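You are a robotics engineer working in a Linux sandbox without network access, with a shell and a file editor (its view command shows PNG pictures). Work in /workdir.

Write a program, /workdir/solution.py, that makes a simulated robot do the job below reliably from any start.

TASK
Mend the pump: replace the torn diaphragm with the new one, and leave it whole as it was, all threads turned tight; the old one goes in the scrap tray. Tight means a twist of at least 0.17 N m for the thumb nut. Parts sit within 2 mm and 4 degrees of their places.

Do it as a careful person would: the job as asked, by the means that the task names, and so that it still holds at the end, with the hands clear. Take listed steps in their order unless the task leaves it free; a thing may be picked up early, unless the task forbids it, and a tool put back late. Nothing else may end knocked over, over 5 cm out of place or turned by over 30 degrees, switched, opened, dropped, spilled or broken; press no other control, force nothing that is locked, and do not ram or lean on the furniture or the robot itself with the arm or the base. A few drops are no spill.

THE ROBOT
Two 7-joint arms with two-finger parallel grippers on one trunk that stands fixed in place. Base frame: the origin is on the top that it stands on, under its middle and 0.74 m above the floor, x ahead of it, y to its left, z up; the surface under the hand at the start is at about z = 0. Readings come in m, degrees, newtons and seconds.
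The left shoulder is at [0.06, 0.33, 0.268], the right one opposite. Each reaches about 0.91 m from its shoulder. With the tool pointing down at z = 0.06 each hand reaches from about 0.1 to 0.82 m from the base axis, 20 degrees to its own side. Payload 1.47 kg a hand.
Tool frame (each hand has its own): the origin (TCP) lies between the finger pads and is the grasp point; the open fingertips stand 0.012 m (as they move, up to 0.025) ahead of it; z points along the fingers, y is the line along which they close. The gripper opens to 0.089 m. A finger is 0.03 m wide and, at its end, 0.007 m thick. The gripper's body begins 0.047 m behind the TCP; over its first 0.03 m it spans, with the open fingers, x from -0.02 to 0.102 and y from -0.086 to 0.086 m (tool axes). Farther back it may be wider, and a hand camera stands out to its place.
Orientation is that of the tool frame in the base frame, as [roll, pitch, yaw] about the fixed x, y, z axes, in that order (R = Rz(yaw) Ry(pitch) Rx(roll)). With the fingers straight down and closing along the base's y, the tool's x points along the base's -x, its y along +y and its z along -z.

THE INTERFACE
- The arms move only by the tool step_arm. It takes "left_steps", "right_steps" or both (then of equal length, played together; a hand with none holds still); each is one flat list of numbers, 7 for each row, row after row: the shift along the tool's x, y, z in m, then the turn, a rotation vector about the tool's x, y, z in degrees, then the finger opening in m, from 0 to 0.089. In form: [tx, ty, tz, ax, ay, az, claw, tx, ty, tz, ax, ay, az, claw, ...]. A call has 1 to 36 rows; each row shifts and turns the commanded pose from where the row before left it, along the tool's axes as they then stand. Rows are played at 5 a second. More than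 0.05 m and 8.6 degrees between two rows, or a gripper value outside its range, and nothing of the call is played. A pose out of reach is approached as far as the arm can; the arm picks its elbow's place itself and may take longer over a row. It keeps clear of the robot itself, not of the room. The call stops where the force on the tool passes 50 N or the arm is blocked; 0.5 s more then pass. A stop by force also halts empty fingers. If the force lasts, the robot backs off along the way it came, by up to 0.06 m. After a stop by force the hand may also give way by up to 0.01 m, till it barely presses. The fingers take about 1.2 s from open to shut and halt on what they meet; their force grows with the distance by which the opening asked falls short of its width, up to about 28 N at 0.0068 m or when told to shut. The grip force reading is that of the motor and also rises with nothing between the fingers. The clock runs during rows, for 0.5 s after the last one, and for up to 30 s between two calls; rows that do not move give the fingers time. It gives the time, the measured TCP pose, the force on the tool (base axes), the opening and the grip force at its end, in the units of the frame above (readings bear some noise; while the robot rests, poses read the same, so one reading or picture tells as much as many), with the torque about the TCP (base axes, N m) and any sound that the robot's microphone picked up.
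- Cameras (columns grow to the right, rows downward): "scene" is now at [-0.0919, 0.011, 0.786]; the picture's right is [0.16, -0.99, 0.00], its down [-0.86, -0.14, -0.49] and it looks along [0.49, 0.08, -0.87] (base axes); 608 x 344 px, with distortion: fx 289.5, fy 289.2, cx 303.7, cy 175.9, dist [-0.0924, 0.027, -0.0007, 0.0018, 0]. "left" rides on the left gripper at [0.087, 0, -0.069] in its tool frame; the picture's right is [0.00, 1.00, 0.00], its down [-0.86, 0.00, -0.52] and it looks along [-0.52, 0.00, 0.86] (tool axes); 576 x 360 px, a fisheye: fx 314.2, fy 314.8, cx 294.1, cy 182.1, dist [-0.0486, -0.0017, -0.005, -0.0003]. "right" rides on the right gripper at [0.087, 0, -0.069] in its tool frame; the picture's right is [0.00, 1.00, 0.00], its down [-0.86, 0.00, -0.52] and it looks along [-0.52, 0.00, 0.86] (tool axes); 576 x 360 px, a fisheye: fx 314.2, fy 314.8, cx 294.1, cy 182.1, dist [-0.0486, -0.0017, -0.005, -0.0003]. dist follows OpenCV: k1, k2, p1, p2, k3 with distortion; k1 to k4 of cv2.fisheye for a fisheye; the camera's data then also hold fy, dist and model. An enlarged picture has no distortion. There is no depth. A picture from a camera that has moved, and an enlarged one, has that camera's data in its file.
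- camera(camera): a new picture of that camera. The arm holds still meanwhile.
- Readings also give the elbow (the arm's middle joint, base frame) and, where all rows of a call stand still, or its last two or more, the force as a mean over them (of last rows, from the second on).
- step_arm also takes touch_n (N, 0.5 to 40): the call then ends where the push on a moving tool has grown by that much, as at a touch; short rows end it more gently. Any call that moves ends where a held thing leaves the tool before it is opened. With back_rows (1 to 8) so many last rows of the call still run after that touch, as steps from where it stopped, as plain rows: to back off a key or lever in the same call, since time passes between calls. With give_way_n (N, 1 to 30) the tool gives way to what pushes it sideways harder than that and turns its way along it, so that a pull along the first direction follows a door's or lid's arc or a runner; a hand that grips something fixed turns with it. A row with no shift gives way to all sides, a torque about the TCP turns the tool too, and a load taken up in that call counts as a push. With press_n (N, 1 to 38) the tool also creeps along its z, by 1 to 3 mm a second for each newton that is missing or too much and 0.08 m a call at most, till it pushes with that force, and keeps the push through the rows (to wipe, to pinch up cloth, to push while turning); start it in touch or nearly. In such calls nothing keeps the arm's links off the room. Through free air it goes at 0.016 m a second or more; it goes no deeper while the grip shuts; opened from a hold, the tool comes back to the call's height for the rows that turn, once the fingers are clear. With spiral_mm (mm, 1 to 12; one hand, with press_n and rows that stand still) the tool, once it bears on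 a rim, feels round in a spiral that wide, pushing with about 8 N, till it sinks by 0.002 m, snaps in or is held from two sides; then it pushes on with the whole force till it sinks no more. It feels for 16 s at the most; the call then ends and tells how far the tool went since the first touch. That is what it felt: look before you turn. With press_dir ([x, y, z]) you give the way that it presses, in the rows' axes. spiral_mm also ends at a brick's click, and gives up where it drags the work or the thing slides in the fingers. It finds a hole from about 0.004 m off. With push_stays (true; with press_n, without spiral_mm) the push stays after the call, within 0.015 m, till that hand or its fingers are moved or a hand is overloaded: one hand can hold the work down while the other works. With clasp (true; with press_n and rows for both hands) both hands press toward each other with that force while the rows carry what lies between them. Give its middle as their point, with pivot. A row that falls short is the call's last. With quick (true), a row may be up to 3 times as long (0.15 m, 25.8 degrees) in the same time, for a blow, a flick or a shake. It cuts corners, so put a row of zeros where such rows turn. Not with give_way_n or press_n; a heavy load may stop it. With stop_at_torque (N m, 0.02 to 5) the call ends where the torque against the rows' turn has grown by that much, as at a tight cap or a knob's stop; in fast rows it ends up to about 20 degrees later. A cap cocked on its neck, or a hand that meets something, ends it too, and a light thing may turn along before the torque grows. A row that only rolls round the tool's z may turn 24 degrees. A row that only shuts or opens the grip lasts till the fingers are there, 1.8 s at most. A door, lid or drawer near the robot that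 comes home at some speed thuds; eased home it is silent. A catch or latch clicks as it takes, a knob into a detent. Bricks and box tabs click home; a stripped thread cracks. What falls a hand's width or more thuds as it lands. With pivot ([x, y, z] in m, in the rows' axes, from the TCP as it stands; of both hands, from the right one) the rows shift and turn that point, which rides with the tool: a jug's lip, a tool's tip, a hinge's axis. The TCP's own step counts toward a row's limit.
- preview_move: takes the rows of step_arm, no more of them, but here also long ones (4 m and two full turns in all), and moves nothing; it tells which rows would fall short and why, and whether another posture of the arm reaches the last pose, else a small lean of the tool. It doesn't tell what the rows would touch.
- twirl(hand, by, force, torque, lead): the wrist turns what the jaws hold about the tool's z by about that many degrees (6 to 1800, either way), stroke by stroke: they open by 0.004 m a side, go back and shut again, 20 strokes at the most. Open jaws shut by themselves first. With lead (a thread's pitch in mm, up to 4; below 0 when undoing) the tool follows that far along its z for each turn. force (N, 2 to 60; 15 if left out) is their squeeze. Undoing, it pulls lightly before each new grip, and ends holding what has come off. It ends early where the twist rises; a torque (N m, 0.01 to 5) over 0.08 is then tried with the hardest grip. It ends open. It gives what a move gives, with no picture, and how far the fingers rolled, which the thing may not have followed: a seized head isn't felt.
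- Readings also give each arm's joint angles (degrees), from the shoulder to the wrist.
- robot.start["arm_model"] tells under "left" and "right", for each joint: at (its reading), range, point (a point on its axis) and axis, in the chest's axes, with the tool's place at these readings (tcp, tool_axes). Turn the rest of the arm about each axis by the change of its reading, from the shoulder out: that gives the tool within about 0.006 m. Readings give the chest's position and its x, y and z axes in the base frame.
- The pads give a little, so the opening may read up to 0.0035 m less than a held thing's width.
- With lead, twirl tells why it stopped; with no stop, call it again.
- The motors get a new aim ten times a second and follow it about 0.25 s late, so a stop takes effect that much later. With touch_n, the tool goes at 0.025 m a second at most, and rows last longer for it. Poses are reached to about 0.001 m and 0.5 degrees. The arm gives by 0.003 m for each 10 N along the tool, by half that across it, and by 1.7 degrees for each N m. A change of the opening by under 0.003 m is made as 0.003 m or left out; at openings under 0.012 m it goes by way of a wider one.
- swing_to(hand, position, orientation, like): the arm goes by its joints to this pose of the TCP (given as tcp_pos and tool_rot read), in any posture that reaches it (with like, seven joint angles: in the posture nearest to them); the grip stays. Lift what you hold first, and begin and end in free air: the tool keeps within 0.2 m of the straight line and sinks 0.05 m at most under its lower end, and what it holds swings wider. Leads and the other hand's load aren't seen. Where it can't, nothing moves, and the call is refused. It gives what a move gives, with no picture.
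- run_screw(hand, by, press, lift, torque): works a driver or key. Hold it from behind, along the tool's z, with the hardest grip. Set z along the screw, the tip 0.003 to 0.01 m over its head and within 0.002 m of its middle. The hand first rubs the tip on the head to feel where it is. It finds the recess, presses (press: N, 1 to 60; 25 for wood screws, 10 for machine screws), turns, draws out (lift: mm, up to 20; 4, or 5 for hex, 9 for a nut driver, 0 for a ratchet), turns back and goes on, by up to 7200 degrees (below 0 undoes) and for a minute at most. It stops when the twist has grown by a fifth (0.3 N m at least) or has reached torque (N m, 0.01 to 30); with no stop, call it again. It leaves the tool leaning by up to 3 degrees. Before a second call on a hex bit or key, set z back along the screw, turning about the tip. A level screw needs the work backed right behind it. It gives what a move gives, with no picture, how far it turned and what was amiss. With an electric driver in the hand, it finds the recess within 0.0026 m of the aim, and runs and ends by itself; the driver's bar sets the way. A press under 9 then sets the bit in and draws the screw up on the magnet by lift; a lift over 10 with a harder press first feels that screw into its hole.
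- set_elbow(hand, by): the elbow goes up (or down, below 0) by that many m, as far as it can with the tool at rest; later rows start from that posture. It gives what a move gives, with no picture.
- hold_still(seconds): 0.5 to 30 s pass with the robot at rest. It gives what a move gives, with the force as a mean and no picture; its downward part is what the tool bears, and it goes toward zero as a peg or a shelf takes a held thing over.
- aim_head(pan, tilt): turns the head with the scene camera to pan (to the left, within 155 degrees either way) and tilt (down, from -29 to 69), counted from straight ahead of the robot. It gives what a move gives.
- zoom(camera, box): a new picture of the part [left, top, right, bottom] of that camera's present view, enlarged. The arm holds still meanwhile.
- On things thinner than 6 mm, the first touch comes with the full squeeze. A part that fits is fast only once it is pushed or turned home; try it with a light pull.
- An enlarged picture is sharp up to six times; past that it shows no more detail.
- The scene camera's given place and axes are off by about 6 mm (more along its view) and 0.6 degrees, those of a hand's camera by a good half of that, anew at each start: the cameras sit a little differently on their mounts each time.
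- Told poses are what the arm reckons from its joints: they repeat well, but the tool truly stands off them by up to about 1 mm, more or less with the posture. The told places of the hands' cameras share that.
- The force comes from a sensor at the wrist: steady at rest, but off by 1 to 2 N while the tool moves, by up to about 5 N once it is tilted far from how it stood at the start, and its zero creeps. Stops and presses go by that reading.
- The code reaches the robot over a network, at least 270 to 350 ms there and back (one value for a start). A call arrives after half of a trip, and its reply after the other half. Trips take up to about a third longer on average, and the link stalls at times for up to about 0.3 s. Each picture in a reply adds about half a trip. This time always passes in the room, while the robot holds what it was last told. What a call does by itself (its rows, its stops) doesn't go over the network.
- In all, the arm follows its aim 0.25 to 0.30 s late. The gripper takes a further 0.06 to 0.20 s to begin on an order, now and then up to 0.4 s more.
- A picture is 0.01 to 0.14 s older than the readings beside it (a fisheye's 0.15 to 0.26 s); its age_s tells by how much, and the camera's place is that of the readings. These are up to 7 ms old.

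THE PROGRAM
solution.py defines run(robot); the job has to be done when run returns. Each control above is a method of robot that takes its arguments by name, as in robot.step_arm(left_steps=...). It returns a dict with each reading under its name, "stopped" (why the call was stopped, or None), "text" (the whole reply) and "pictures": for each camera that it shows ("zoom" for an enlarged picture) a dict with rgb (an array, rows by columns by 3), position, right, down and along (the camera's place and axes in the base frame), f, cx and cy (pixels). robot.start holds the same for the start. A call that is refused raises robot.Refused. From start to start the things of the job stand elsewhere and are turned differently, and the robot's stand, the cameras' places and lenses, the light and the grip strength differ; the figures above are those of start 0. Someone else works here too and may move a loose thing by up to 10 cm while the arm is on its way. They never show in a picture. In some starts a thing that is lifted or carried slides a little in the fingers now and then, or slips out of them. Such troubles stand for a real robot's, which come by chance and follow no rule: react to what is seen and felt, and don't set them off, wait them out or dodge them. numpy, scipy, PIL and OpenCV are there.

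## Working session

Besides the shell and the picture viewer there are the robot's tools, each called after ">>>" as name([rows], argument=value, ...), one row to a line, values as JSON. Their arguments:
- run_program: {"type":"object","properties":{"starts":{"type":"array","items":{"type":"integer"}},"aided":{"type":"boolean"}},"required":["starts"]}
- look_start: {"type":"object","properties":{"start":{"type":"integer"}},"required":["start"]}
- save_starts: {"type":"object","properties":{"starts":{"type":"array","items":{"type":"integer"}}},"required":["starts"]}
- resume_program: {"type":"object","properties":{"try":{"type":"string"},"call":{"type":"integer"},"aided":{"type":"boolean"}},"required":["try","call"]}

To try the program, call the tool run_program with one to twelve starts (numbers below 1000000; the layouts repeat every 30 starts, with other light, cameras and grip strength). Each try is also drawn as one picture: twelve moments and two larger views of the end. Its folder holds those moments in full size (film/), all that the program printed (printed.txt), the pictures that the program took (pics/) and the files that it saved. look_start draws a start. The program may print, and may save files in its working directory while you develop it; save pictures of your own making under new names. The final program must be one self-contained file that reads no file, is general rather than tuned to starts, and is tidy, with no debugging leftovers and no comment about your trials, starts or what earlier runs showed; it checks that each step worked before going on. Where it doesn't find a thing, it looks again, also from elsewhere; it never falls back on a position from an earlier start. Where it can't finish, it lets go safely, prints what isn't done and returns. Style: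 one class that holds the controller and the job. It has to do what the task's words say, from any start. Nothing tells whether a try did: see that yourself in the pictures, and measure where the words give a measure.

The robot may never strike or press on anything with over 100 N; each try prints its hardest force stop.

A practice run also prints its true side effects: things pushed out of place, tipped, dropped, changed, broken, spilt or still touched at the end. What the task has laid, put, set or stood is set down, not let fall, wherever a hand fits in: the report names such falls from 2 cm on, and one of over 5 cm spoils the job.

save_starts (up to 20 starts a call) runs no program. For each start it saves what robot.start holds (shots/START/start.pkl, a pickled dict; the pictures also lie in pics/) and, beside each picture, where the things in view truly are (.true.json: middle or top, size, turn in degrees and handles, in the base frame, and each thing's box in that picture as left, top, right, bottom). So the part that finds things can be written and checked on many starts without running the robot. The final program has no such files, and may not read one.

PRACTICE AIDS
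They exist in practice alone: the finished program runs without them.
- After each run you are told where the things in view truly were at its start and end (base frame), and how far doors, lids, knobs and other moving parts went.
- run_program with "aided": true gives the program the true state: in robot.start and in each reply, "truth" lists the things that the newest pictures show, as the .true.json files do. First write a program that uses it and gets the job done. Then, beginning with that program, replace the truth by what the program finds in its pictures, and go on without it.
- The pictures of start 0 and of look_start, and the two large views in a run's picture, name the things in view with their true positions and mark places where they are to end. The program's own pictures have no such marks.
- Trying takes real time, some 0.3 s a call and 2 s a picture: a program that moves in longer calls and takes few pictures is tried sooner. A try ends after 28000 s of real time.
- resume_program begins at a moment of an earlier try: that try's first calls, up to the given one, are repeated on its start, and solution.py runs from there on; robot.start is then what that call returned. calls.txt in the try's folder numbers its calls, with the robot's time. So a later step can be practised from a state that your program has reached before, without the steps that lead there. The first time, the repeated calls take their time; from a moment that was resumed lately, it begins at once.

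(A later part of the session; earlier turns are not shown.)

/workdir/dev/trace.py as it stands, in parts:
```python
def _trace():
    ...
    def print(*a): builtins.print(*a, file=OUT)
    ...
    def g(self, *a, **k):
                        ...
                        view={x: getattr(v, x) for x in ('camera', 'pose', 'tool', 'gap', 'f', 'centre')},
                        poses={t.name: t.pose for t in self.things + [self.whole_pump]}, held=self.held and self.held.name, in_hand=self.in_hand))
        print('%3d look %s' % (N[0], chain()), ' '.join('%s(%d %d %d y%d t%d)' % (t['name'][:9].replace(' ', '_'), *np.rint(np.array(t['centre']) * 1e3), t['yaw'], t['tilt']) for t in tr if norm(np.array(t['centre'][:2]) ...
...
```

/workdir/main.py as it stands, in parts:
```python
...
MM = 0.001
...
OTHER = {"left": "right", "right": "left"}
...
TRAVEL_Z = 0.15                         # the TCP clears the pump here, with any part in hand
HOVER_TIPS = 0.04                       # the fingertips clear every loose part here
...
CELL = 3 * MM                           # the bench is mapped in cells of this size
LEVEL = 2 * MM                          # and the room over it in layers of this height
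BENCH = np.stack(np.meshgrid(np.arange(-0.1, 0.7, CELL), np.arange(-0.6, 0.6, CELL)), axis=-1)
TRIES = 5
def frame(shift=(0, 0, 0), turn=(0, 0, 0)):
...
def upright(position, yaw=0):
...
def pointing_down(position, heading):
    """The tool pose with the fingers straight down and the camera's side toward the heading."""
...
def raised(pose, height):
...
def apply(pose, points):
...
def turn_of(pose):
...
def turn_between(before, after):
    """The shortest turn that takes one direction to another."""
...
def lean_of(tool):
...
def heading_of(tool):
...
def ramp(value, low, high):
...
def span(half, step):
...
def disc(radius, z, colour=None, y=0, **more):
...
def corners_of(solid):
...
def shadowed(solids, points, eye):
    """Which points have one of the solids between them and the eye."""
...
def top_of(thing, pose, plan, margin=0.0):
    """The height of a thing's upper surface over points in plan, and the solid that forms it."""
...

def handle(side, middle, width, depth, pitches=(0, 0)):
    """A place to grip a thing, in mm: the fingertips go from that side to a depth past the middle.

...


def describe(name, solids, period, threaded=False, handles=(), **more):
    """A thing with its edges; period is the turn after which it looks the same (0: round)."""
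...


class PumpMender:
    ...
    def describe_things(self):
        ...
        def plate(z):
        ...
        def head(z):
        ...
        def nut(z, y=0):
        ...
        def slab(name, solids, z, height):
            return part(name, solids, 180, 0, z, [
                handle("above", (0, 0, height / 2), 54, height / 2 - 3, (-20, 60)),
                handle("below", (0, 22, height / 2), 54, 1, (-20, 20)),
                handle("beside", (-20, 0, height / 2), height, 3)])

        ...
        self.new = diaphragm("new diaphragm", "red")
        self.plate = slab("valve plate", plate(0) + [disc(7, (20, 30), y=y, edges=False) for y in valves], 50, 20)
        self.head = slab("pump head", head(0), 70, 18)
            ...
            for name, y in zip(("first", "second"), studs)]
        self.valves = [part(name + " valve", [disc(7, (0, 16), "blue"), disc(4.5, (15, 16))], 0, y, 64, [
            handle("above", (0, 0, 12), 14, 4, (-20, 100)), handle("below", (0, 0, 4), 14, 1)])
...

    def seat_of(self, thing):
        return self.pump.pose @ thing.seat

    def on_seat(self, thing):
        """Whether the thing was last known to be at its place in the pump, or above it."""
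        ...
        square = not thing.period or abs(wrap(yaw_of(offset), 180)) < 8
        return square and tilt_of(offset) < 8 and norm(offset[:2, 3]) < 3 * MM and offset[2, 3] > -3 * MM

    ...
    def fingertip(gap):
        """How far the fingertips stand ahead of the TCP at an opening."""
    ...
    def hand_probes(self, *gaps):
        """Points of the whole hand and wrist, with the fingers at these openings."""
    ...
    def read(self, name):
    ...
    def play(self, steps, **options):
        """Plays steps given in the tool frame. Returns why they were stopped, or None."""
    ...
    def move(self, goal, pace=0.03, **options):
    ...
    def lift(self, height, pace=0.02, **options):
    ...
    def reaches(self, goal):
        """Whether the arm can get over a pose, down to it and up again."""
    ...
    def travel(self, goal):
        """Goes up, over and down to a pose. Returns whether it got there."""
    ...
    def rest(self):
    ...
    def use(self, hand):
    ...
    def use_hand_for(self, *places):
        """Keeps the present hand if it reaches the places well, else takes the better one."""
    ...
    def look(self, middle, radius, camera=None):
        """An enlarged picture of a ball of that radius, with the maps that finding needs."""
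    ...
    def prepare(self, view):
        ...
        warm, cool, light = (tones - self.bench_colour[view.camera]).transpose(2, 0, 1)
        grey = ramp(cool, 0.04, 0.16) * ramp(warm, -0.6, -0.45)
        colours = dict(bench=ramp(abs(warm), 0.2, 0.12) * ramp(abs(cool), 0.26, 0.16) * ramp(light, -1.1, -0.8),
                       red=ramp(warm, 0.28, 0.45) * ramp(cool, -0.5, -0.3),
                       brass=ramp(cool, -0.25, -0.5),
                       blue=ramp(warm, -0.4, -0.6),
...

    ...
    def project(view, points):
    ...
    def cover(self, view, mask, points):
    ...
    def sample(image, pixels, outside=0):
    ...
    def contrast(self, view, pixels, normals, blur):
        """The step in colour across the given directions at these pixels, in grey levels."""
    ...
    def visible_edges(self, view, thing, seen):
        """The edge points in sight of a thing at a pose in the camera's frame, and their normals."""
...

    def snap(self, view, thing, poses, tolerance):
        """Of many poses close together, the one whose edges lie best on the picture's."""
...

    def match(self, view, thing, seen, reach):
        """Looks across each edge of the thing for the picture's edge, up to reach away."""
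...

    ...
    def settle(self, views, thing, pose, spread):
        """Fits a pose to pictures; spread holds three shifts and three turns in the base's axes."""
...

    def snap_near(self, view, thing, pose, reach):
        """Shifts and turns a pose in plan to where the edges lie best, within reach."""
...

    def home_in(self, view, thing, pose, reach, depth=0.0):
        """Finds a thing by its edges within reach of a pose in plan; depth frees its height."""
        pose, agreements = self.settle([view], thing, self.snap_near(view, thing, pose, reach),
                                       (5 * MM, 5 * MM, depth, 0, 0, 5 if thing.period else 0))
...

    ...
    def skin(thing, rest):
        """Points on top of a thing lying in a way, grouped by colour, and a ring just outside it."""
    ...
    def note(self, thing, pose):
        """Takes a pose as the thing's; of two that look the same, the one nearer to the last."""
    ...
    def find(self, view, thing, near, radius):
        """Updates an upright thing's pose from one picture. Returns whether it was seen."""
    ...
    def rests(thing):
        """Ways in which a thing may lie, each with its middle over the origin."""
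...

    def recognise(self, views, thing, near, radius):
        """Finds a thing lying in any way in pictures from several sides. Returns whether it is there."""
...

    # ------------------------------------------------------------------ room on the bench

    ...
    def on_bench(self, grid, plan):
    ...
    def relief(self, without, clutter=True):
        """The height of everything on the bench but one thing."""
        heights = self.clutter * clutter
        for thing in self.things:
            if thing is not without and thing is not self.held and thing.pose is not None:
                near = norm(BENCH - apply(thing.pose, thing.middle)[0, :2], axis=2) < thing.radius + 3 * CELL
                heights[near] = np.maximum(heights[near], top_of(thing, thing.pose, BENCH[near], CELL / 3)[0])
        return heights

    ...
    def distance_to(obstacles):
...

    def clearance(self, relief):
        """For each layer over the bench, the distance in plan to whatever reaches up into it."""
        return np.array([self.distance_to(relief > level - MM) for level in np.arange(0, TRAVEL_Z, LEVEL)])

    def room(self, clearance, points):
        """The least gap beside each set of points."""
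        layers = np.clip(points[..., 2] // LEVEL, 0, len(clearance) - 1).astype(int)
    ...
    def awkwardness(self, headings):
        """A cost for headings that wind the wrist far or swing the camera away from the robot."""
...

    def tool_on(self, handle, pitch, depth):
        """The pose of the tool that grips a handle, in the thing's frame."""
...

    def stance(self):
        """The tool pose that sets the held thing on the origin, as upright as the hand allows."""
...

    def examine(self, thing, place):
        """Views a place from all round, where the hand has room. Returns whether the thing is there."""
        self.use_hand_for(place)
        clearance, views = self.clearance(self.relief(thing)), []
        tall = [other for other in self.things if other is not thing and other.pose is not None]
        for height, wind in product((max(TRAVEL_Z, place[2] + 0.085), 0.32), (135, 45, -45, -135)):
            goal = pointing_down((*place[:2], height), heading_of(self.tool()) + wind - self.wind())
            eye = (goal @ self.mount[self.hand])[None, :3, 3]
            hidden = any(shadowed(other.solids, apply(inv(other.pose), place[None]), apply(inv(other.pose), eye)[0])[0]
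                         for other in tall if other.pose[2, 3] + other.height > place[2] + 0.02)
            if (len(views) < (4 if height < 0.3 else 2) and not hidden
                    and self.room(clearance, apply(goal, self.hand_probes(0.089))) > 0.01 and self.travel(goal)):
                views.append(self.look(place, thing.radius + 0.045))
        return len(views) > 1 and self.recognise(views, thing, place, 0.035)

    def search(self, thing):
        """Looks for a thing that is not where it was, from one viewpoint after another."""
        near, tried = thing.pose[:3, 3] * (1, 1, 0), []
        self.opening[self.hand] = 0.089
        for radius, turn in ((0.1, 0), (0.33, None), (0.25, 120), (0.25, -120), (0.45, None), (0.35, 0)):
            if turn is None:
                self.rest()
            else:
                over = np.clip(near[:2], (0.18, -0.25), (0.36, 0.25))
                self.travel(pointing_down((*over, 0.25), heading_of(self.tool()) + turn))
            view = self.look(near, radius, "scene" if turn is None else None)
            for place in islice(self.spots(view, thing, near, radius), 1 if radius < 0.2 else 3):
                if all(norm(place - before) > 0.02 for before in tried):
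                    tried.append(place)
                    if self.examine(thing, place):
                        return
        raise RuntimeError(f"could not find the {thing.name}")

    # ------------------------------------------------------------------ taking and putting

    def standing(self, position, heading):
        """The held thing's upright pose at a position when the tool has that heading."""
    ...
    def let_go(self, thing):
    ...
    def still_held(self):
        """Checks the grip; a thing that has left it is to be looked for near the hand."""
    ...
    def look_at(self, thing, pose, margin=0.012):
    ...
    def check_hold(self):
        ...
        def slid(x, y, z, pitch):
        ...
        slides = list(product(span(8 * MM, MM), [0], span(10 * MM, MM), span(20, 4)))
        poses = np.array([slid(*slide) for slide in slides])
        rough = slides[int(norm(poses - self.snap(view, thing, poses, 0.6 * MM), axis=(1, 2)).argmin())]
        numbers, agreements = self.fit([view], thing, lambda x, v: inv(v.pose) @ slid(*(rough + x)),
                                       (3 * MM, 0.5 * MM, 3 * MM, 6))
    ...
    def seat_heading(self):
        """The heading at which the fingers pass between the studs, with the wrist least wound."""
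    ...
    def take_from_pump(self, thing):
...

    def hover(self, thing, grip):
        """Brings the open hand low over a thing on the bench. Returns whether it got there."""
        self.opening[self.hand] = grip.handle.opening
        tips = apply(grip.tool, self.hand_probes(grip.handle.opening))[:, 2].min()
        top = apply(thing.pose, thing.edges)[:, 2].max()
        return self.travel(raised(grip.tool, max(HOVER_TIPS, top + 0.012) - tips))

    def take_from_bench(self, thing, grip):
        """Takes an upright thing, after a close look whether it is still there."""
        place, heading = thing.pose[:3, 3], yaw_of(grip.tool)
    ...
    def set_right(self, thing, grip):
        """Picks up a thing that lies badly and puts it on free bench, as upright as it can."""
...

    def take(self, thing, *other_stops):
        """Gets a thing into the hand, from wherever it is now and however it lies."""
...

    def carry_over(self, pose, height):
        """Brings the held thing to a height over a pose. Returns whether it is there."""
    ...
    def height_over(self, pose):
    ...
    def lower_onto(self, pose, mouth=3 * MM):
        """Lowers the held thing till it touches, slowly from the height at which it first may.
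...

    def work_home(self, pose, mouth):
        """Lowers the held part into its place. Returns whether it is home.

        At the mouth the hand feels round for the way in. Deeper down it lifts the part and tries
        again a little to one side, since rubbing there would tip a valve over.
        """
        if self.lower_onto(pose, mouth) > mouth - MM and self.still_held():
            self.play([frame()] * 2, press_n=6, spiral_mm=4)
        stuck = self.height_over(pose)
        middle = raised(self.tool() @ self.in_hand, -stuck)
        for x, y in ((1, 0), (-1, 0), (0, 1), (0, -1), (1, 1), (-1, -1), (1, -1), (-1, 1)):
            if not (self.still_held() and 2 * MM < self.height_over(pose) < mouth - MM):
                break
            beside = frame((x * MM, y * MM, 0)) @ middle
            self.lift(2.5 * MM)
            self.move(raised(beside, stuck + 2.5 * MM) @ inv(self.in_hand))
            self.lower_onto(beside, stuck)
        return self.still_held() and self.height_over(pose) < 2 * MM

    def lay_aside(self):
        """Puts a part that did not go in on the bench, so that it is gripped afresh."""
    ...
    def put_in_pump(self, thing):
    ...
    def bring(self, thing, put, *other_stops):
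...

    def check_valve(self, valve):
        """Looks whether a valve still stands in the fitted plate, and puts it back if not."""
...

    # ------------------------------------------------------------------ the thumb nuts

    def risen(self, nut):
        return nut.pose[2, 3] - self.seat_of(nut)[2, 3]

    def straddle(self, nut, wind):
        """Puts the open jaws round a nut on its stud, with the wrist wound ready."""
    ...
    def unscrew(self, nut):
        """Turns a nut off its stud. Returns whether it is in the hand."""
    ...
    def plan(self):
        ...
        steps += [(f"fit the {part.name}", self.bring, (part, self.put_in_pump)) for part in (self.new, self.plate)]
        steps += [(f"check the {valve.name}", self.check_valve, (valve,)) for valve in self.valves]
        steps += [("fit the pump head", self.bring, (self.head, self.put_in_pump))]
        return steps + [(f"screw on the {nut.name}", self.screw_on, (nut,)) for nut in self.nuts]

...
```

View /workdir/pics/a.png

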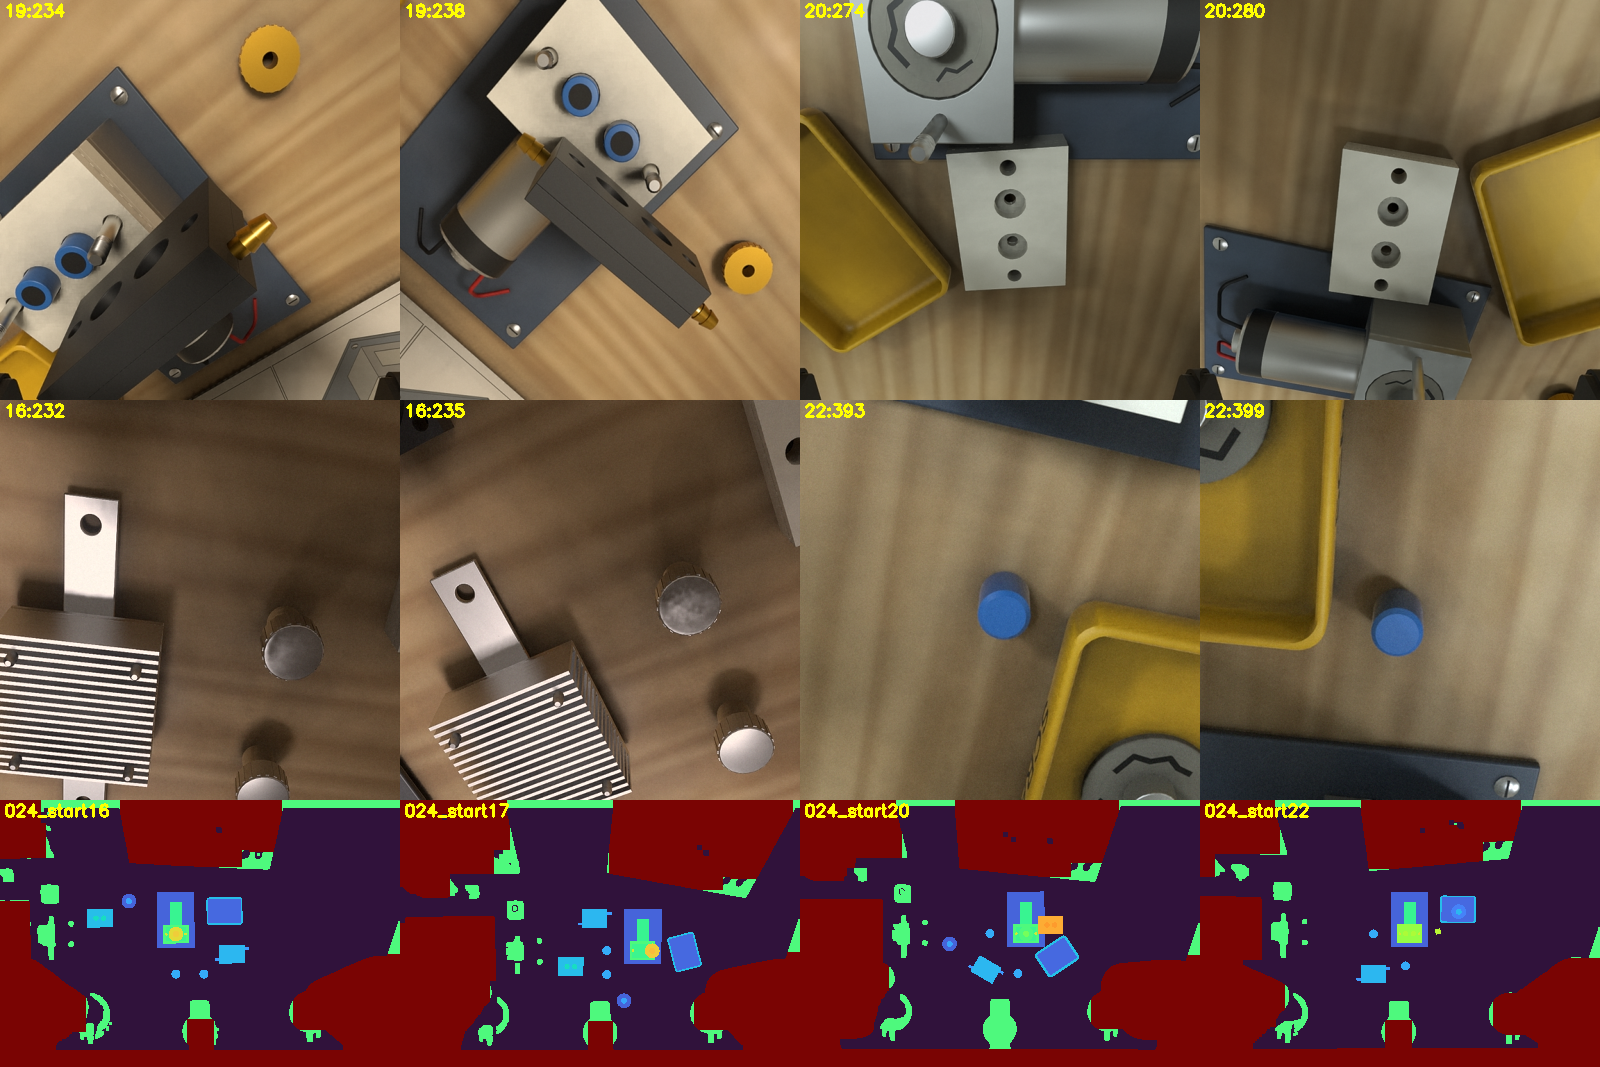

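```bash
cd /workdir && for r in runs/018_* runs/024_*; do grep -H "survey pump" $r/trace.txt | sed 's/runs.//; s/.trace.txt: *survey//' | tr '\n' ' ' | sed 's/ 0.0 y/ y/g; s/ t0.0//g'; echo; done; grep -A1 "look survey" runs/024_start18/trace.txt | grep home_in
```

```text
018_start10 pump (297.6 -81.0 y-0.2) mount [ 86.8447   0.8629 -67.8657] [1.5s] 018_start10 pump (298.0 -79.7 y0.3) mount [ 83.868   -1.0286 -70.2901] [1.6s] 
018_start11 pump (247.8 -30.1 y0.2) mount [ 85.8591  -2.5221 -67.9833] [1.6s] 018_start11 pump (248.1 -30.0 y0.2) mount [ 89.1717  -0.3163 -74.5346] [1.9s] 
018_start12 pump (248.2 -79.7 y0.1) mount [ 89.3154   1.5336 -66.9169] [1.4s] 018_start12 pump (248.0 -79.9 y-0.0) mount [ 89.6029   0.5403 -69.8261] [1.8s] 
018_start13 pump (297.7 -29.7 y-0.2) mount [ 89.1397   0.828  -71.7442] [2.1s] 018_start13 pump (297.9 -29.1 y-0.1) mount [ 88.2786   0.596  -68.2725] [1.8s] 
018_start14 pump (298.1 -79.6 y0.0) mount [ 85.4492  -1.8378 -65.1908] [1.5s] 018_start14 pump (298.1 -79.8 y0.2) mount [ 86.6902  -0.8062 -68.4992] [1.8s] 
018_start15 pump (298.7 69.7 y-0.2) mount [ 81.275    1.6764 -68.8925] [1.8s] 018_start15 pump (298.1 69.6 y-0.1) mount [ 88.5424   0.1945 -74.7626] [1.6s] 
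018_start3 pump (248.6 20.2 y0.5) mount [ 84.6726   0.409  -67.7199] [1.9s] 018_start3 pump (248.1 20.5 y0.1) mount [ 86.9716  -0.3213 -70.6914] [1.8s] 
018_start5 pump (247.9 -30.0 y-0.2) mount [ 86.334   -3.2161 -68.2901] [1.6s] 018_start5 pump (248.2 -29.9 y0.3) mount [ 90.4481   1.4634 -72.9296] [1.6s] 
018_start6 pump (247.9 -29.7 y0.2) mount [ 84.6334  -1.322  -66.8352] [1.8s] 018_start6 pump (248.1 -29.6 y0.2) mount [ 93.0508   1.9352 -73.7385] [1.5s] 
018_start7 pump (298.4 20.3 y0.2) mount [ 84.5102  -2.4987 -66.9696] [1.6s] 018_start7 pump (297.6 20.5 y-0.1) mount [ 86.408   -0.2423 -69.0513] [1.6s] 
018_start8 pump (248.3 19.1 y0.3) mount [ 88.4561   2.1731 -68.681 ] [1.9s] 018_start8 pump (248.6 19.5 y-0.3) mount [ 88.0186   0.883  -68.2685] [1.7s] 
018_start9 pump (298.1 -129.5 y-0.3) mount [ 82.3187  -1.2999 -62.6292] [1.7s] 018_start9 pump (298.1 -129.4 y0.4) mount [ 85.9682   4.9836 -71.9227] [1.4s] 
024_start16 pump (298.0 70.3 y0.1) mount [ 91.5565  -2.0655 -74.2421] [1.6s] 024_start16 pump (297.0 70.8 y0.3) mount [ 81.295    0.4172 -69.3355] [1.5s] 
024_start17 pump (248.1 -130.0 y0.2) mount [ 87.4207   2.2484 -69.9916] [1.4s] 024_start17 pump (247.9 -130.0 y-0.1) mount [ 86.5365   0.3298 -68.8169] [1.9s] 
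024_start18 pump (248.5 -29.1 y0.0) mount [ 86.9971   0.5269 -63.7345] [1.5s] 024_start18 pump (248.5 -30.5 y0.2) mount [ 88.6727   0.1574 -72.2993] [1.4s] 
024_start19 pump (247.7 20.2 y0.4) mount [ 87.6215   2.4878 -65.4669] [1.8s] 024_start19 pump (247.9 20.2 y0.1) mount [ 88.183    0.5877 -66.0915] [1.7s] 
024_start20 pump (298.8 -79.4 y0.3) mount [ 87.5248   2.2621 -70.9257] [1.5s] 024_start20 pump (297.9 -79.8 y-0.0) mount [ 85.012    1.571  -66.7919] [1.9s] 
024_start21 pump (248.0 19.8 y-0.1) mount [ 84.3662  -0.7624 -70.2277] [1.5s] 024_start21 pump (247.9 20.0 y-0.5) mount [ 87.6943  -1.3901 -73.8375] [1.6s] 
024_start22 pump (298.2 -30.0 y-0.1) mount [ 86.3289   2.6851 -69.5159] [1.8s] 024_start22 pump (297.7 -29.9 y-0.1) mount [ 88.1186   3.5178 -65.9618] [1.8s] 
024_start23 pump (298.0 -29.4 y0.3) mount [ 89.5687   0.251  -67.4464] [1.5s] 024_start23 pump (297.8 -29.9 y-0.0) mount [ 86.6474  -0.7027 -65.272 ] [1.5s] 
      home_in pump (240.2 -27.8 0.0 y-0.1 t0.0) -> (246.3 -29.8 5.0 y-0.1 t0.0) a=0.57 [0.3s]
      home_in pump (240.2 -27.8 0.0 y-0.1 t0.0) -> (247.0 -28.8 4.9 y0.3 t0.0) a=0.45 [0.2s]
      home_in pump (240.2 -27.8 0.0 y-0.1 t0.0) -> (248.8 -27.3 4.6 y0.4 t0.0) a=0.55 [0.2s]
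      home_in pump (240.2 -27.8 0.0 y-0.1 t0.0) -> (250.0 -29.6 5.2 y0.2 t0.0) a=0.54 [0.3s]
      home_in pump (248.5 -29.1 0.0 y0.0 t0.0) -> (250.0 -31.8 -1.7 y0.2 t0.0) a=0.61 [0.3s]
      home_in pump (248.5 -29.1 0.0 y0.0 t0.0) -> (247.2 -31.5 -1.8 y0.3 t0.0) a=0.58 [0.2s]
      home_in pump (248.5 -29.1 0.0 y0.0 t0.0) -> (247.8 -29.0 -2.5 y0.2 t0.0) a=0.52 [0.3s]
      home_in pump (248.5 -29.1 0.0 y0.0 t0.0) -> (249.9 -29.5 -2.5 y0.2 t0.0) a=0.54 [0.2s]
```

```bash
cd /workdir && cp main.py main_v4.py && cat > edit2.py <<'EOF'
s=open('main.py').read()
def rep(a,b,n=1):
    global s
    assert s.count(a)>=1,a
    s=s.replace(a,b)
def between(a,b,new):
    global s
    i=s.index(a); j=s.index(b,i); s=s[:i]+new+s[j:]

between('def handle(side','def describe(','''def handle(side, middle, width, depth, pitches=(0, 0), slides=(0,)):
    """A place to grip a thing, in mm: the fingertips go from that side to a depth past the middle.

    The tool may be pitched about the line between its pads within the given range, and slid along.
    """
    turn = frame(turn={"above": (180, 0, 0), "beside": (90, 0, 0), "below": (0, 0, 0)}[side])
    return Record(side=side, pose=upright(np.array(middle) * MM, -90) @ turn, width=width * MM,
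                  opening=(width + (20 if width > 50 else 16)) * MM, depth=depth * MM,
                  pitches=np.arange(pitches[0], pitches[1] + 1, 10), slides=np.array(slides) * MM)


''')
rep('''handle("above", (0, 0, height / 2), 54, height / 2 - 3, (-20, 60)),''','''handle("above", (0, 0, height / 2), 54, height / 2 - 3, (-20, 60), (0, -18, 18)),''')
rep('''handle("beside", (-20, 0, height / 2), height, 3)])''','''handle("beside", (17, 0, height / 2), height, 6, (-40, 40), (0, -18, 18))])''')
rep('''plate(0) + [disc(7, (20, 30), y=y, edges=False) for y in valves], 50, 20)''','''plate(0), 50, 20)''')
rep('disc(4.5, (15, 16))]','disc(4.5, (15, 16), "dark")]')
rep('''    def seat_of(self, thing):''','''    def others(self, thing):
        """The other things that stand at known places."""
        return [other for other in self.things
                if other is not thing and other is not self.held and other.pose is not None and not other.lost]

    def seat_of(self, thing):''')
rep("and offset[2, 3] > -3 * MM","and offset[2, 3] > -5 * MM")
rep('''                       brass=ramp(cool, -0.25, -0.5),''','''                       brass=np.maximum(ramp(cool, -0.25, -0.5), 0.6 * glare),''')
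rep('''        grey = ramp(cool, 0.04, 0.16) * ramp(warm, -0.6, -0.45)
''','''        grey = ramp(cool, 0.04, 0.16) * ramp(warm, -0.6, -0.45)
        glare = ramp(view.rgb.max(2), 232, 248)
''')
between('    def snap(self, view','    def match(self','''    def snap(self, views, thing, poses, tolerance):
        """Of many poses close together, the number of that whose edges lie best on the pictures'."""
        scores = np.zeros(len(poses))
        for view in views:
            seen = inv(view.pose) @ poses
            usual = seen[len(seen) // 2]
            edges, normals = self.visible_edges(view, thing, usual)
            if len(edges) >= 10:
                blur = np.clip(tolerance * view.f / usual[2, 3], 1, 8)
                step = self.contrast(view, self.project(view, apply(seen, edges)), normals, blur)
                scores += (step / (step + 20)).mean(1)
        return scores.argmax() if scores.any() else len(poses) // 2

''')
between('    def snap_near(self','    def home_in(self','''    def snap_near(self, views, thing, pose, reach, depth=0.0):
        """Shifts and turns a pose to where the edges lie best, within reach in plan and depth in height."""
        step = max(reach / (6 if depth else 12), MM / 2, depth / 6)
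        middle = frame(apply(pose, thing.middle)[0])
        turns = np.array([upright((0, 0, 0), yaw) for yaw in (span(5, 2.5) if thing.period else [0])])
        shifts = np.array(list(product(span(reach, step), span(reach, step), span(depth, 1.5 * step))))
        nearby = np.repeat(turns[None], len(shifts), axis=0)
        nearby[..., :3, 3] = shifts[:, None]
        poses = middle @ nearby.reshape(-1, 4, 4) @ inv(middle) @ pose
        return poses[self.snap(views, thing, poses, 0.7 * step)]

''')
rep("self.snap_near(view, thing, pose, reach),","self.snap_near([view], thing, pose, reach),")
rep('''        poses = np.array([slid(*slide) for slide in slides])
        rough = slides[int(norm(poses - self.snap(view, thing, poses, 0.6 * MM), axis=(1, 2)).argmin())]
''','''        rough = slides[self.snap([view], thing, np.array([slid(*slide) for slide in slides]), 0.6 * MM)]
''')
between('    def recognise(self','    # ------------------------------------------------------------------ room on','''    def weigh(self, views, thing, pose):
        """Fits a pose freely to several pictures. Returns it and how convincing it is; 1 is enough."""
        for _ in range(2):
            pose, agreements = self.settle(views, thing, pose, (4 * MM,) * 3 + (8,) * 3)
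        middle = apply(pose, thing.middle)[0]
        twin = any(norm(apply(other.pose, other.middle) - middle) < 6 * MM for other in self.others(thing))
        likeness = self.likeness(views, self.skin(thing, frame(-middle * (1, 1, 0)) @ pose), pose)
        if twin or self.on_bench(self.clutter, middle[:2]) or likeness < 0.35 or agreements.mean() < 0.33:
            return pose, 0
        sunk = ramp(-apply(pose, thing.edges)[:, 2].min(), 2 * MM, 8 * MM)
        return pose, likeness + 4 * (agreements - 0.2).sum() / len(thing.edges) / len(views) - sunk

    def come_to_rest(self, views, thing, floor):
        """Corrects a thing's pose by what it lies on, since pictures tell heights poorly."""
        middle = frame(apply(thing.pose, thing.middle)[0])
        turn = turn_between(thing.pose[:3, 2], (0, 0, np.sign(thing.pose[2, 2])))
        if norm(turn) < 6:
            thing.pose = middle @ frame(turn=turn) @ inv(middle) @ thing.pose
        points = apply(thing.pose, thing.edges)
        gap = (points[:, 2] - self.on_bench(cv2.erode(floor, np.ones((3, 3))), points[:, :2])).min()
        if thing.handles and self.on_seat(thing):
            gap = 0 if thing.threaded else self.risen(thing)
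        if abs(gap) < 5 * MM:
            thing.pose = self.settle(views, thing, raised(thing.pose, -gap), (3 * MM, 3 * MM, 0, 0, 0, 3))[0]

    def recognise(self, views, thing, near):
        """Finds a thing lying in any way in pictures from several sides. Returns whether it is there."""
        floor = cv2.morphologyEx(self.relief(thing, clutter=False), cv2.MORPH_OPEN, np.ones((4, 4)))
        radius = 0.03 + thing.radius / 2
        guesses = [self.guesses(views, thing, near, radius, rest, floor)[:2] for rest in self.rests(thing)]
        tilted = sorted(sum(guesses[2:], []), key=lambda guess: -guess.likeness)
        poses = [self.snap_near(views, thing, guess.pose, max(guess.reach, 3 * MM), 7 * MM)
                 for guess in sum(guesses[:2], tilted[:10])]
        if thing.handles and norm(self.seat_of(thing)[:2, 3] - near[:2]) < radius:
            poses += [raised(self.seat_of(thing), rise) for rise in (0, 3 * MM, 6 * MM, 10 * MM)]
        pose, score = max((self.weigh(views, thing, pose) for pose in poses), key=lambda entry: entry[1],
                          default=(None, 0))
        if score < 1:
            return False
        self.note(thing, pose)
        self.come_to_rest(views, thing, floor)
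        return True

    def in_sight(self, thing, points, eye):
        """Which points no other thing hides from an eye."""
        return ~np.any([shadowed(other.solids, apply(inv(other.pose), points), apply(inv(other.pose), eye[None])[0])
                        for other in self.others(thing)], axis=0)

    def spots(self, view, thing, near, radius):
        """Places within radius where a picture shows the thing's colour, those of no known thing first."""
        known = np.zeros_like(view.hidden)
        for other in self.others(thing):
            for solid in other.solids:
                if (solid.colour == "brass") == (thing.colour == "brass"):
                    self.cover(view, known, apply(other.pose, corners_of(solid)))
        share = view.colours[thing.colour] * (1 - 0.6 * cv2.dilate(known, np.ones((7, 7))))
        ground = np.dstack([BENCH, self.relief(thing, clutter=False) + thing.middle[0, 2]])
        wanted = (norm(BENCH - near[:2], axis=2) < radius) & (self.clutter == 0)
        wanted[wanted] = self.in_sight(thing, ground[wanted], view.pose[:3, 3])
        plan = self.sample(share, self.project(view, apply(inv(view.pose), ground))) * wanted
        size = thing.radius / CELL
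        scores = cv2.GaussianBlur(plan, (0, 0), size / 2) - 0.6 * cv2.GaussianBlur(plan, (0, 0), 1.5 * size)
        while scores.max() > 0.1:
            place = ground[np.unravel_index(scores.argmax(), scores.shape)]
            scores[norm(BENCH - place[:2], axis=2) < 0.02 + thing.radius] = 0
            yield place

''')
rep('''        for thing in self.things:
            if thing is not without and thing is not self.held and thing.pose is not None:
                near = norm(BENCH - apply(thing.pose, thing.middle)[0, :2], axis=2) < thing.radius + 3 * CELL
                heights[near] = np.maximum(heights[near], top_of(thing, thing.pose, BENCH[near], CELL / 3)[0])
''','''        for thing in self.others(without):
            near = norm(BENCH - apply(thing.pose, thing.middle)[0, :2], axis=2) < thing.radius + 3 * CELL
            heights[near] = np.maximum(heights[near], top_of(thing, thing.pose, BENCH[near], CELL / 3)[0])
''')
between('    def clearance(self','    def room(self','''    def clearance(self, relief):
        """For each layer over the bench, the distance in plan to what reaches up into it; inside, below 0."""
        layers = [relief > level - MM for level in np.arange(0, TRAVEL_Z, LEVEL)]
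        return np.array([self.distance_to(layer) - self.distance_to(~layer) for layer in layers])

''')
between('    def tool_on(self','    def stance(self','''    def tool_on(self, handle, pitch, depth, slide=0.0):
        """The pose of the tool that grips a handle, in the thing's frame."""
        return handle.pose @ frame((slide, 0, 0), (0, pitch, 0)) @ frame((0, 0, depth - self.fingertip(handle.width)))

    def grips(self, thing, pose):
        """The ways in which the hand has room, or nearly, to grip a thing lying at a pose; the best first.

        A plain one is from straight above an upright thing, as it is needed at the pump.
        """
        clearance, grips = self.clearance(self.relief(thing)), []
        turns = [upright((0, 0, 0), yaw) for yaw in np.arange(0, 360, thing.period or 15)]
        for handle, tight in product(thing.handles, (False, True)):
            opening = handle.width + 8 * MM if tight else handle.opening
            probes = self.hand_probes(opening)
            for turn, pitch, depth, slide, roll in product(turns, handle.pitches, {handle.depth, MM},
                                                           handle.slides, {0, thing.period}):
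                tool = pose @ turn @ self.tool_on(handle, pitch, depth, slide) @ upright((0, 0, 0), roll)
                lean = norm(lean_of(tool))
                if lean > 45 or abs(tool[2, 1]) > 0.5:
                    continue
                gap = self.room(clearance, apply(tool, probes))
                plain = handle.side == "above" and not (pitch or slide) and depth == handle.depth and lean < 0.5
                cost = (self.awkwardness(heading_of(tool)) + ramp(gap, 0.02, 0) + 4 * ramp(gap, 2 * CELL, -2 * CELL)
                        + lean / 60 + abs(pitch) / 80 + 0.3 * (depth < handle.depth) + 0.4 * (tight + bool(slide))
                        + 1.5 * (not plain))
                if gap > -2.5 * CELL:
                    grips.append(Record(tool=tool, handle=handle, opening=opening, plain=plain, cost=cost))
        return sorted(grips, key=lambda grip: grip.cost)

''')
between('    def examine(self','    # ------------------------------------------------------------------ taking and','''    def examine(self, thing, place):
        """Views a place from all round, where the hand has room. Returns whether the thing is there."""
        self.use_hand_for(place)
        clearance, views = self.clearance(self.relief(thing)), []
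        for height, wind in product((max(TRAVEL_Z, place[2] + 0.1), 0.32), (135, 45, -45, -135)):
            goal = pointing_down((*place[:2], height), heading_of(self.tool()) + wind - self.wind())
            if (len(views) < (4 if height < 0.3 else 2)
                    and self.in_sight(thing, place[None], (goal @ self.mount[self.hand])[:3, 3])
                    and self.room(clearance, apply(goal, self.hand_probes(0.089))) > 0.01 and self.travel(goal)):
                views.append(self.look(place, thing.radius + 0.045))
        return len(views) > 1 and self.recognise(views, thing, place)

    def likely_places(self, thing):
        """Where a thing that is not where it was may be, as seen from one viewpoint after another."""
        near = thing.pose[:3, 3] * (1, 1, 0)
        if thing.handles and norm((self.seat_of(thing)[:3, 3] - near)[:2]) < 0.02:
            yield self.seat_of(thing)[:3, 3] + (0, 0, thing.height)
        for radius, turn in ((0.1, 0), (0.33, None), (0.25, 120), (0.25, -120), (0.45, None), (0.35, 0)):
            if turn is None:
                self.rest()
            else:
                over = np.clip(near[:2], (0.18, -0.25), (0.36, 0.25))
                self.travel(pointing_down((*over, 0.25), heading_of(self.tool()) + turn))
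            view = self.look(near, radius, "scene" if turn is None else None)
            yield from islice(self.spots(view, thing, near, radius), 1 if radius < 0.2 else 3)

    def search(self, thing):
        self.opening[self.hand], tried = 0.089, []
        for place in self.likely_places(thing):
            if sum(norm(place - before) < 0.025 for before in tried) < 1 + (len(tried) > 6):
                tried.append(place)
                if self.examine(thing, place):
                    return
        raise RuntimeError(f"could not find the {thing.name}")

''')
between('    def hover(self','    def take_from_bench(self','''    def hover(self, thing, grip):
        """Brings the open hand low over a thing on the bench. Returns whether it got there."""
        self.opening[self.hand] = grip.opening
        hand = apply(grip.tool, self.hand_probes(grip.opening))
        top = max(HOVER_TIPS, apply(thing.pose, thing.edges)[:, 2].max() + 0.012)
        blocked = (self.on_bench(self.relief(thing), hand[:, :2]) + 5 * MM - hand[:, 2]).max()
        return self.travel(raised(grip.tool, max(top - hand[:, 2].min(), blocked)))

''')
between('    def take(self, thing','    def carry_over(self','''    def next_grip(self, thing, failed):
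        """The best grip within reach, if possible one unlike those that have failed."""
        def like_a_failed(grip):
            ways = [inv(tool) @ grip.tool for tool in failed]
            return sum(norm(way[:3, 3]) < 0.01 and norm(turn_of(way)) < 25 for way in ways)

        grips = sorted(self.grips(thing, thing.pose), key=lambda grip: grip.cost + 3 * like_a_failed(grip))
        return next((grip for grip in grips[:12] if self.reaches(grip.tool)), None)

    def take(self, thing, *other_stops):
        """Gets a thing into the hand, from wherever it is now and however it lies."""
        failed = []
        for _ in range(3 * TRIES):
            if thing.lost:
                self.search(thing)
            self.use_hand_for(*(stop.pose[:3, 3] for stop in (thing, self.pump, *other_stops)))
            taken = False
            if self.on_seat(thing):
                taken = self.unscrew(thing) if thing.threaded else self.take_from_pump(thing)
                thing.lost = not taken
            elif (grip := self.next_grip(thing, failed)) is None:
                self.use(OTHER[self.hand])
            else:
                failed.append(grip.tool)
                taken = self.take_from_bench(thing, grip) if grip.plain else self.set_right(thing, grip)
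            if self.still_held() and taken:
                return
            self.let_go(thing)
        raise RuntimeError(f"could not take the {thing.name}")

''')
between('    def work_home(self','    def lay_aside(self','''    def work_home(self, pose, mouth):
        """Lowers the held part into its place. Returns whether it is home.

        At the mouth the hand feels round for the way in. Deeper down it lifts the part and tries
        again a little to one side, since rubbing there would tip a valve over.
        """
        if self.lower_onto(pose, mouth) > mouth - MM and self.still_held():
            self.play([frame()] * 2, press_n=6, spiral_mm=4)
        stuck = self.height_over(pose)
        for x, y in ((0, 0), (1, 0), (-1, 0), (0, 1), (0, -1), (1, 1), (-1, -1), (1, -1), (-1, 1)):
            if not (self.still_held() and 2 * MM < self.height_over(pose) < mouth - MM):
                break
            beside = frame((0.6 * x * MM, 0.6 * y * MM, 0)) @ pose
            self.lift(3 * MM)
            self.move(raised(beside, stuck + 3 * MM) @ inv(self.in_hand))
            self.lower_onto(beside, stuck + 2 * MM)
        return self.still_held() and self.height_over(pose) < 2 * MM

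''')
between('    def check_valve(self','    # ------------------------------------------------------------------ the thumb nuts','''    def check_valves(self):
        """Looks whether the valves still stand in the fitted plate, and puts back any that does not."""
        self.use_hand_for(self.plate.pose[:3, 3])
        self.opening[self.hand] = 0.089
        self.travel(pointing_down((*self.plate.pose[:2, 3], TRAVEL_Z), self.seat_heading()))
        view = self.look_at(self.plate, self.plate.pose)
        for valve in self.valves:
            valve.pose = self.seat_of(valve)
            valve.lost = not self.find(view, valve, valve.pose[:3, 3], 3 * MM)
        for valve in self.valves:
            if valve.lost:
                self.search(valve)
            if not self.on_seat(valve):
                self.bring(valve, self.put_in_pump)

    def fit_head(self):
        """Puts the head on, aimed at the valves as they stand; a failed try may have upset them."""
        for _ in range(TRIES):
            self.check_valves()
            middle = np.mean([(inv(self.pump.pose) @ valve.pose)[:2, 3] for valve in self.valves], axis=0)
            self.head.seat[:2, 3] = np.clip(middle, -0.6 * MM, 0.6 * MM)
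            self.take(self.head)
            if self.put_in_pump(self.head):
                return
            if self.held or self.head.lost:
                self.bring(self.head, self.put_on_bench)
        raise RuntimeError("could not put the pump head in its place")

''')
rep('''        steps += [(f"check the {valve.name}", self.check_valve, (valve,)) for valve in self.valves]
        steps += [("fit the pump head", self.bring, (self.head, self.put_in_pump))]
''','''        steps += [("fit the pump head", self.fit_head, ())]
''')
rep('''    def risen(self, nut):
        return nut.pose[2, 3] - self.seat_of(nut)[2, 3]

''','')
rep('''    def on_seat(self, thing):''','''    def risen(self, thing):
        return thing.pose[2, 3] - self.seat_of(thing)[2, 3]

    def on_seat(self, thing):''')
open('main.py','w').write(s)
EOF
python edit2.py && cat > rec2.py <<'EOF'
from rec import *
m=mender(); ims=[]
pre=[a for a in sys.argv[1:] if ':' not in a]; want=[a for a in sys.argv[1:] if ':' in a]
W=[]; real=m.weigh
def spy(*a): r=real(*a); W.append(r); return r
m.weigh=spy
for c in cases(runs(*pre)):
    if want and f'{c.run[9:]}:{c.n}' not in want: continue
    views,thing=setup(m,c); m.clutter=pickle.load(open(f'runs/{c.run}/log.pkl','rb'))['clutter']; W.clear(); t0=time.time()
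    for t in m.things: t.lost=t.name in c.es[-1].get('lost',())
    ok=m.recognise(views,thing,c.near); o=sorted(W,key=lambda e:-e[1]); o=o[:1]+[e for e in o[1:] if e[0][:3,2]@o[0][0][:3,2]<0.9][:1]
    print(c.run[9:],c.n,c.name[:12],len(views),ts(c.truth),ok,ps(thing,thing.pose) if ok else '',' | '.join('s%.2f %s'%(s,ps(thing,p)) for p,s in o),'%.0fs'%(time.time()-t0),flush=True)
    if want:
        for v in (views+views)[:4]: ims.append(label(overlay(m,v,[(thing,o[0][0])] if o else []),f'{c.run[9:]}:{c.n}'))
if ims: sheet(ims,4,'pics/a.png',0.6)
EOF
sed -i "s/poses={t.name: t.pose for t in self.things + \[self.whole_pump\]}, held/lost=[t.name for t in self.things if t.lost], poses={t.name: t.pose for t in self.things + [self.whole_pump]}, held/" dev/trace.py
(python rec2.py 024_start1 > r1.txt 2>&1 &  python rec2.py 024_start2 > r2.txt 2>&1; wait); cat r1.txt r2.txt
```

```text
16 177 torn diaphra 4 none False  s0.00 (258 55 21 y161 t88) 3s
16 192 torn diaphra 2 none False  s0.00 (354 86 63 y-100 t15) | s0.00 (354 89 63 y-100 t143) 3s
16 204 torn diaphra 4 none False   2s
16 216 torn diaphra 4 none False  s0.00 (324 96 52 y-140 t140) | s0.00 (348 83 58 y-80 t141) 5s
16 238 torn diaphra 3 none False  s0.00 (335 437 16 y100 t116) | s0.00 (328 439 20 y101 t64) 4s
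17 177 valve plate 4 (247 -130 60 y-90 t0) True (247 -130 60 y-1 t0) s1.62 (247 -130 60 y-1 t0) | s1.56 (247 -130 60 y-1 t180) 13s
17 217 torn diaphra 4 none False  s0.00 (233 -161 57 y120 t157) | s0.00 (238 -161 55 y40 t24) 5s
17 245 torn diaphra 4 none False  s0.00 (213 -131 25 y2 t91) | s0.00 (205 -135 59 y0 t117) 4s
18 145 pump head 2 (352 79 9 y-15 t180) True (352 79 9 y-104 t180) s1.62 (352 79 8 y-104 t180) | s1.56 (352 79 8 y76 t0) 8s
18 184 pump head 2 (356 114 9 y-120 t0) True (357 114 9 y-30 t0) s1.20 (358 114 8 y150 t3) | s0.93 (358 114 8 y-30 t177) 8s
18 196 pump head 2 (356 114 9 y-120 t0) True (357 115 9 y-30 t0) s1.33 (357 115 10 y150 t1) | s0.00 (363 125 24 y59 t43) 8s
18 280 new diaphrag 4 (212 -153 7 y26 t0) True (212 -153 7 y-100 t0) s1.53 (212 -153 4 y-100 t1) | s0.46 (212 -153 -6 y-179 t179) 5s
18 301 new diaphrag 4 (212 -153 7 y26 t0) True (213 -153 7 y27 t0) s2.10 (213 -153 6 y27 t0) | s0.70 (213 -153 -4 y-20 t180) 5s
18 408 first thumb  4 (270 -108 8 y-35 t0) True (269 -108 8 y-140 t0) s1.15 (269 -108 5 y-140 t1) | s0.00 (269 -109 13 y-144 t160) 7s
18 425 first thumb  4 (273 162 8 y-52 t0) False  s0.00 (270 163 13 y-180 t155) | s0.00 (271 170 22 y-60 t40) 7s
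18 437 first thumb  4 none False  s0.00 (132 64 19 y160 t65) | s0.00 (128 65 19 y160 t110) 7s
18 448 first thumb  2 none False  s0.98 (135 16 14 y-120 t68) | s0.87 (153 2 12 y61 t88) 4s
19 134 second thumb 2 (279 137 8 y107 t180) True (279 138 8 y180 t180) s1.84 (279 138 8 y180 t180) | s1.05 (279 137 3 y-160 t1) 4s
19 176 second thumb 4 (248 128 8 y69 t0) True (248 128 8 y-0 t0) s1.69 (248 128 8 y-0 t0) | s1.32 (248 128 13 y180 t180) 7s
19 215 pump head 2 none False  s0.00 (300 23 76 y88 t45) | s0.00 (292 28 74 y-116 t158) 8s
19 238 pump head 2 (269 52 97 y-84 t90) True (269 52 97 y-48 t90) s1.58 (269 52 97 y-48 t90) | s0.00 (264 56 96 y-3 t65) 8s
20 95 first thumb  4 none False  s0.00 (274 -183 23 y42 t73) | s0.00 (270 -180 14 y120 t147) 7s
20 106 first thumb  2 (299 -328 8 y-81 t180) True (300 -328 8 y-41 t180) s1.77 (300 -328 8 y-41 t180) | s0.92 (300 -328 3 y0 t0) 5s
20 138 first thumb  4 none True (155 -63 8 y180 t180) s1.84 (155 -63 8 y180 t179) | s0.91 (155 -63 3 y-0 t1) 7s
20 180 first thumb  4 (298 29 8 y-112 t0) True (298 29 8 y160 t0) s1.61 (298 29 8 y160 t0) | s1.23 (298 29 13 y180 t180) 7s
20 283 valve plate 4 (325 -162 12 y-86 t4) True (325 -162 14 y4 t0) s2.02 (325 -161 13 y4 t4) | s1.93 (325 -161 13 y4 t176) 12s
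21 139 second thumb 4 (253 27 96 y118 t0) True (253 27 96 y-0 t0) s1.70 (253 27 96 y-0 t0) | s1.31 (253 27 101 y-180 t180) 8s
21 181 pump head 3 (248 19 79 y-90 t0) True (248 19 79 y-1 t0) s1.11 (248 19 79 y-1 t0) | s0.87 (248 19 79 y179 t180) 12s
21 198 pump head 4 (248 19 79 y-90 t0) True (248 19 79 y-0 t0) s1.45 (248 19 79 y-0 t1) | s1.20 (248 19 79 y180 t179) 16s
21 250 torn diaphra 4 (251 122 7 y-140 t0) True (251 122 7 y4 t0) s1.87 (251 122 7 y7 t1) | s0.69 (251 122 -3 y-154 t179) 5s
21 308 new diaphrag 4 (192 -151 7 y6 t0) True (192 -152 7 y3 t0) s1.59 (192 -152 8 y3 t0) | s0.32 (192 -152 -2 y0 t180) 5s
21 356 valve plate 2 (361 -127 10 y-5 t0) True (361 -127 10 y85 t0) s1.70 (361 -127 10 y85 t1) | s1.63 (361 -127 10 y85 t179) 7s
21 399 first valve 4 (247 10 74 y-136 t44) True (246 10 74 y118 t42) s1.37 (246 10 74 y118 t42) | s0.78 (247 11 73 y118 t131) 16s
21 414 first valve 2 (247 10 74 y-136 t44) False  s0.00 (205 -13 14 y0 t21) | s0.00 (205 -24 14 y1 t50) 9s
22 140 second thumb 4 (298 78 8 y31 t0) True (298 78 8 y3 t0) s1.60 (298 78 8 y3 t1) | s1.24 (298 78 13 y-178 t179) 7s
22 184 pump head 4 (206 75 9 y-77 t180) True (206 75 9 y13 t180) s1.52 (206 75 9 y-167 t180) | s1.46 (206 75 9 y13 t0) 13s
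22 225 pump head 2 (394 114 9 y-90 t0) True (394 113 9 y180 t0) s1.79 (395 113 9 y-1 t1) | s1.52 (395 113 9 y179 t179) 8s
22 330 valve plate 3 (237 -167 10 y-119 t0) True (238 -167 10 y-29 t0) s1.95 (238 -167 11 y151 t0) | s1.88 (238 -167 11 y-29 t180) 10s
22 373 first valve 4 (304 -115 7 y-164 t90) True (304 -115 8 y-37 t94) s1.10 (305 -115 7 y-36 t94) | s1.05 (305 -115 7 y-61 t88) 16s
22 402 first valve 4 none True (308 -129 8 y180 t180) s1.54 (309 -130 7 y-180 t179) | s0.96 (309 -130 7 y0 t1) 15s
23 136 second thumb 3 (300 -42 96 y-129 t180) False  s0.00 (287 -49 99 y-100 t90) | s0.00 (305 -51 93 y140 t44) 4s
23 153 second thumb 4 (300 -42 96 y-129 t180) True (300 -42 96 y179 t180) s2.03 (300 -42 96 y179 t180) | s1.57 (300 -42 91 y0 t0) 7s
23 195 second thumb 4 (287 78 8 y113 t0) True (286 78 8 y1 t0) s1.37 (286 78 7 y1 t1) | s1.11 (286 78 12 y-179 t179) 7s
23 258 torn diaphra 2 (392 -98 9 y107 t7) True (392 -97 10 y0 t7) s1.86 (393 -97 9 y-0 t7) | s0.57 (393 -96 -1 y180 t173) 3s
23 282 torn diaphra 2 (178 29 7 y107 t0) True (178 30 7 y-6 t0) s1.70 (178 30 7 y-5 t0) | s0.46 (177 30 -3 y176 t180) 3s
```

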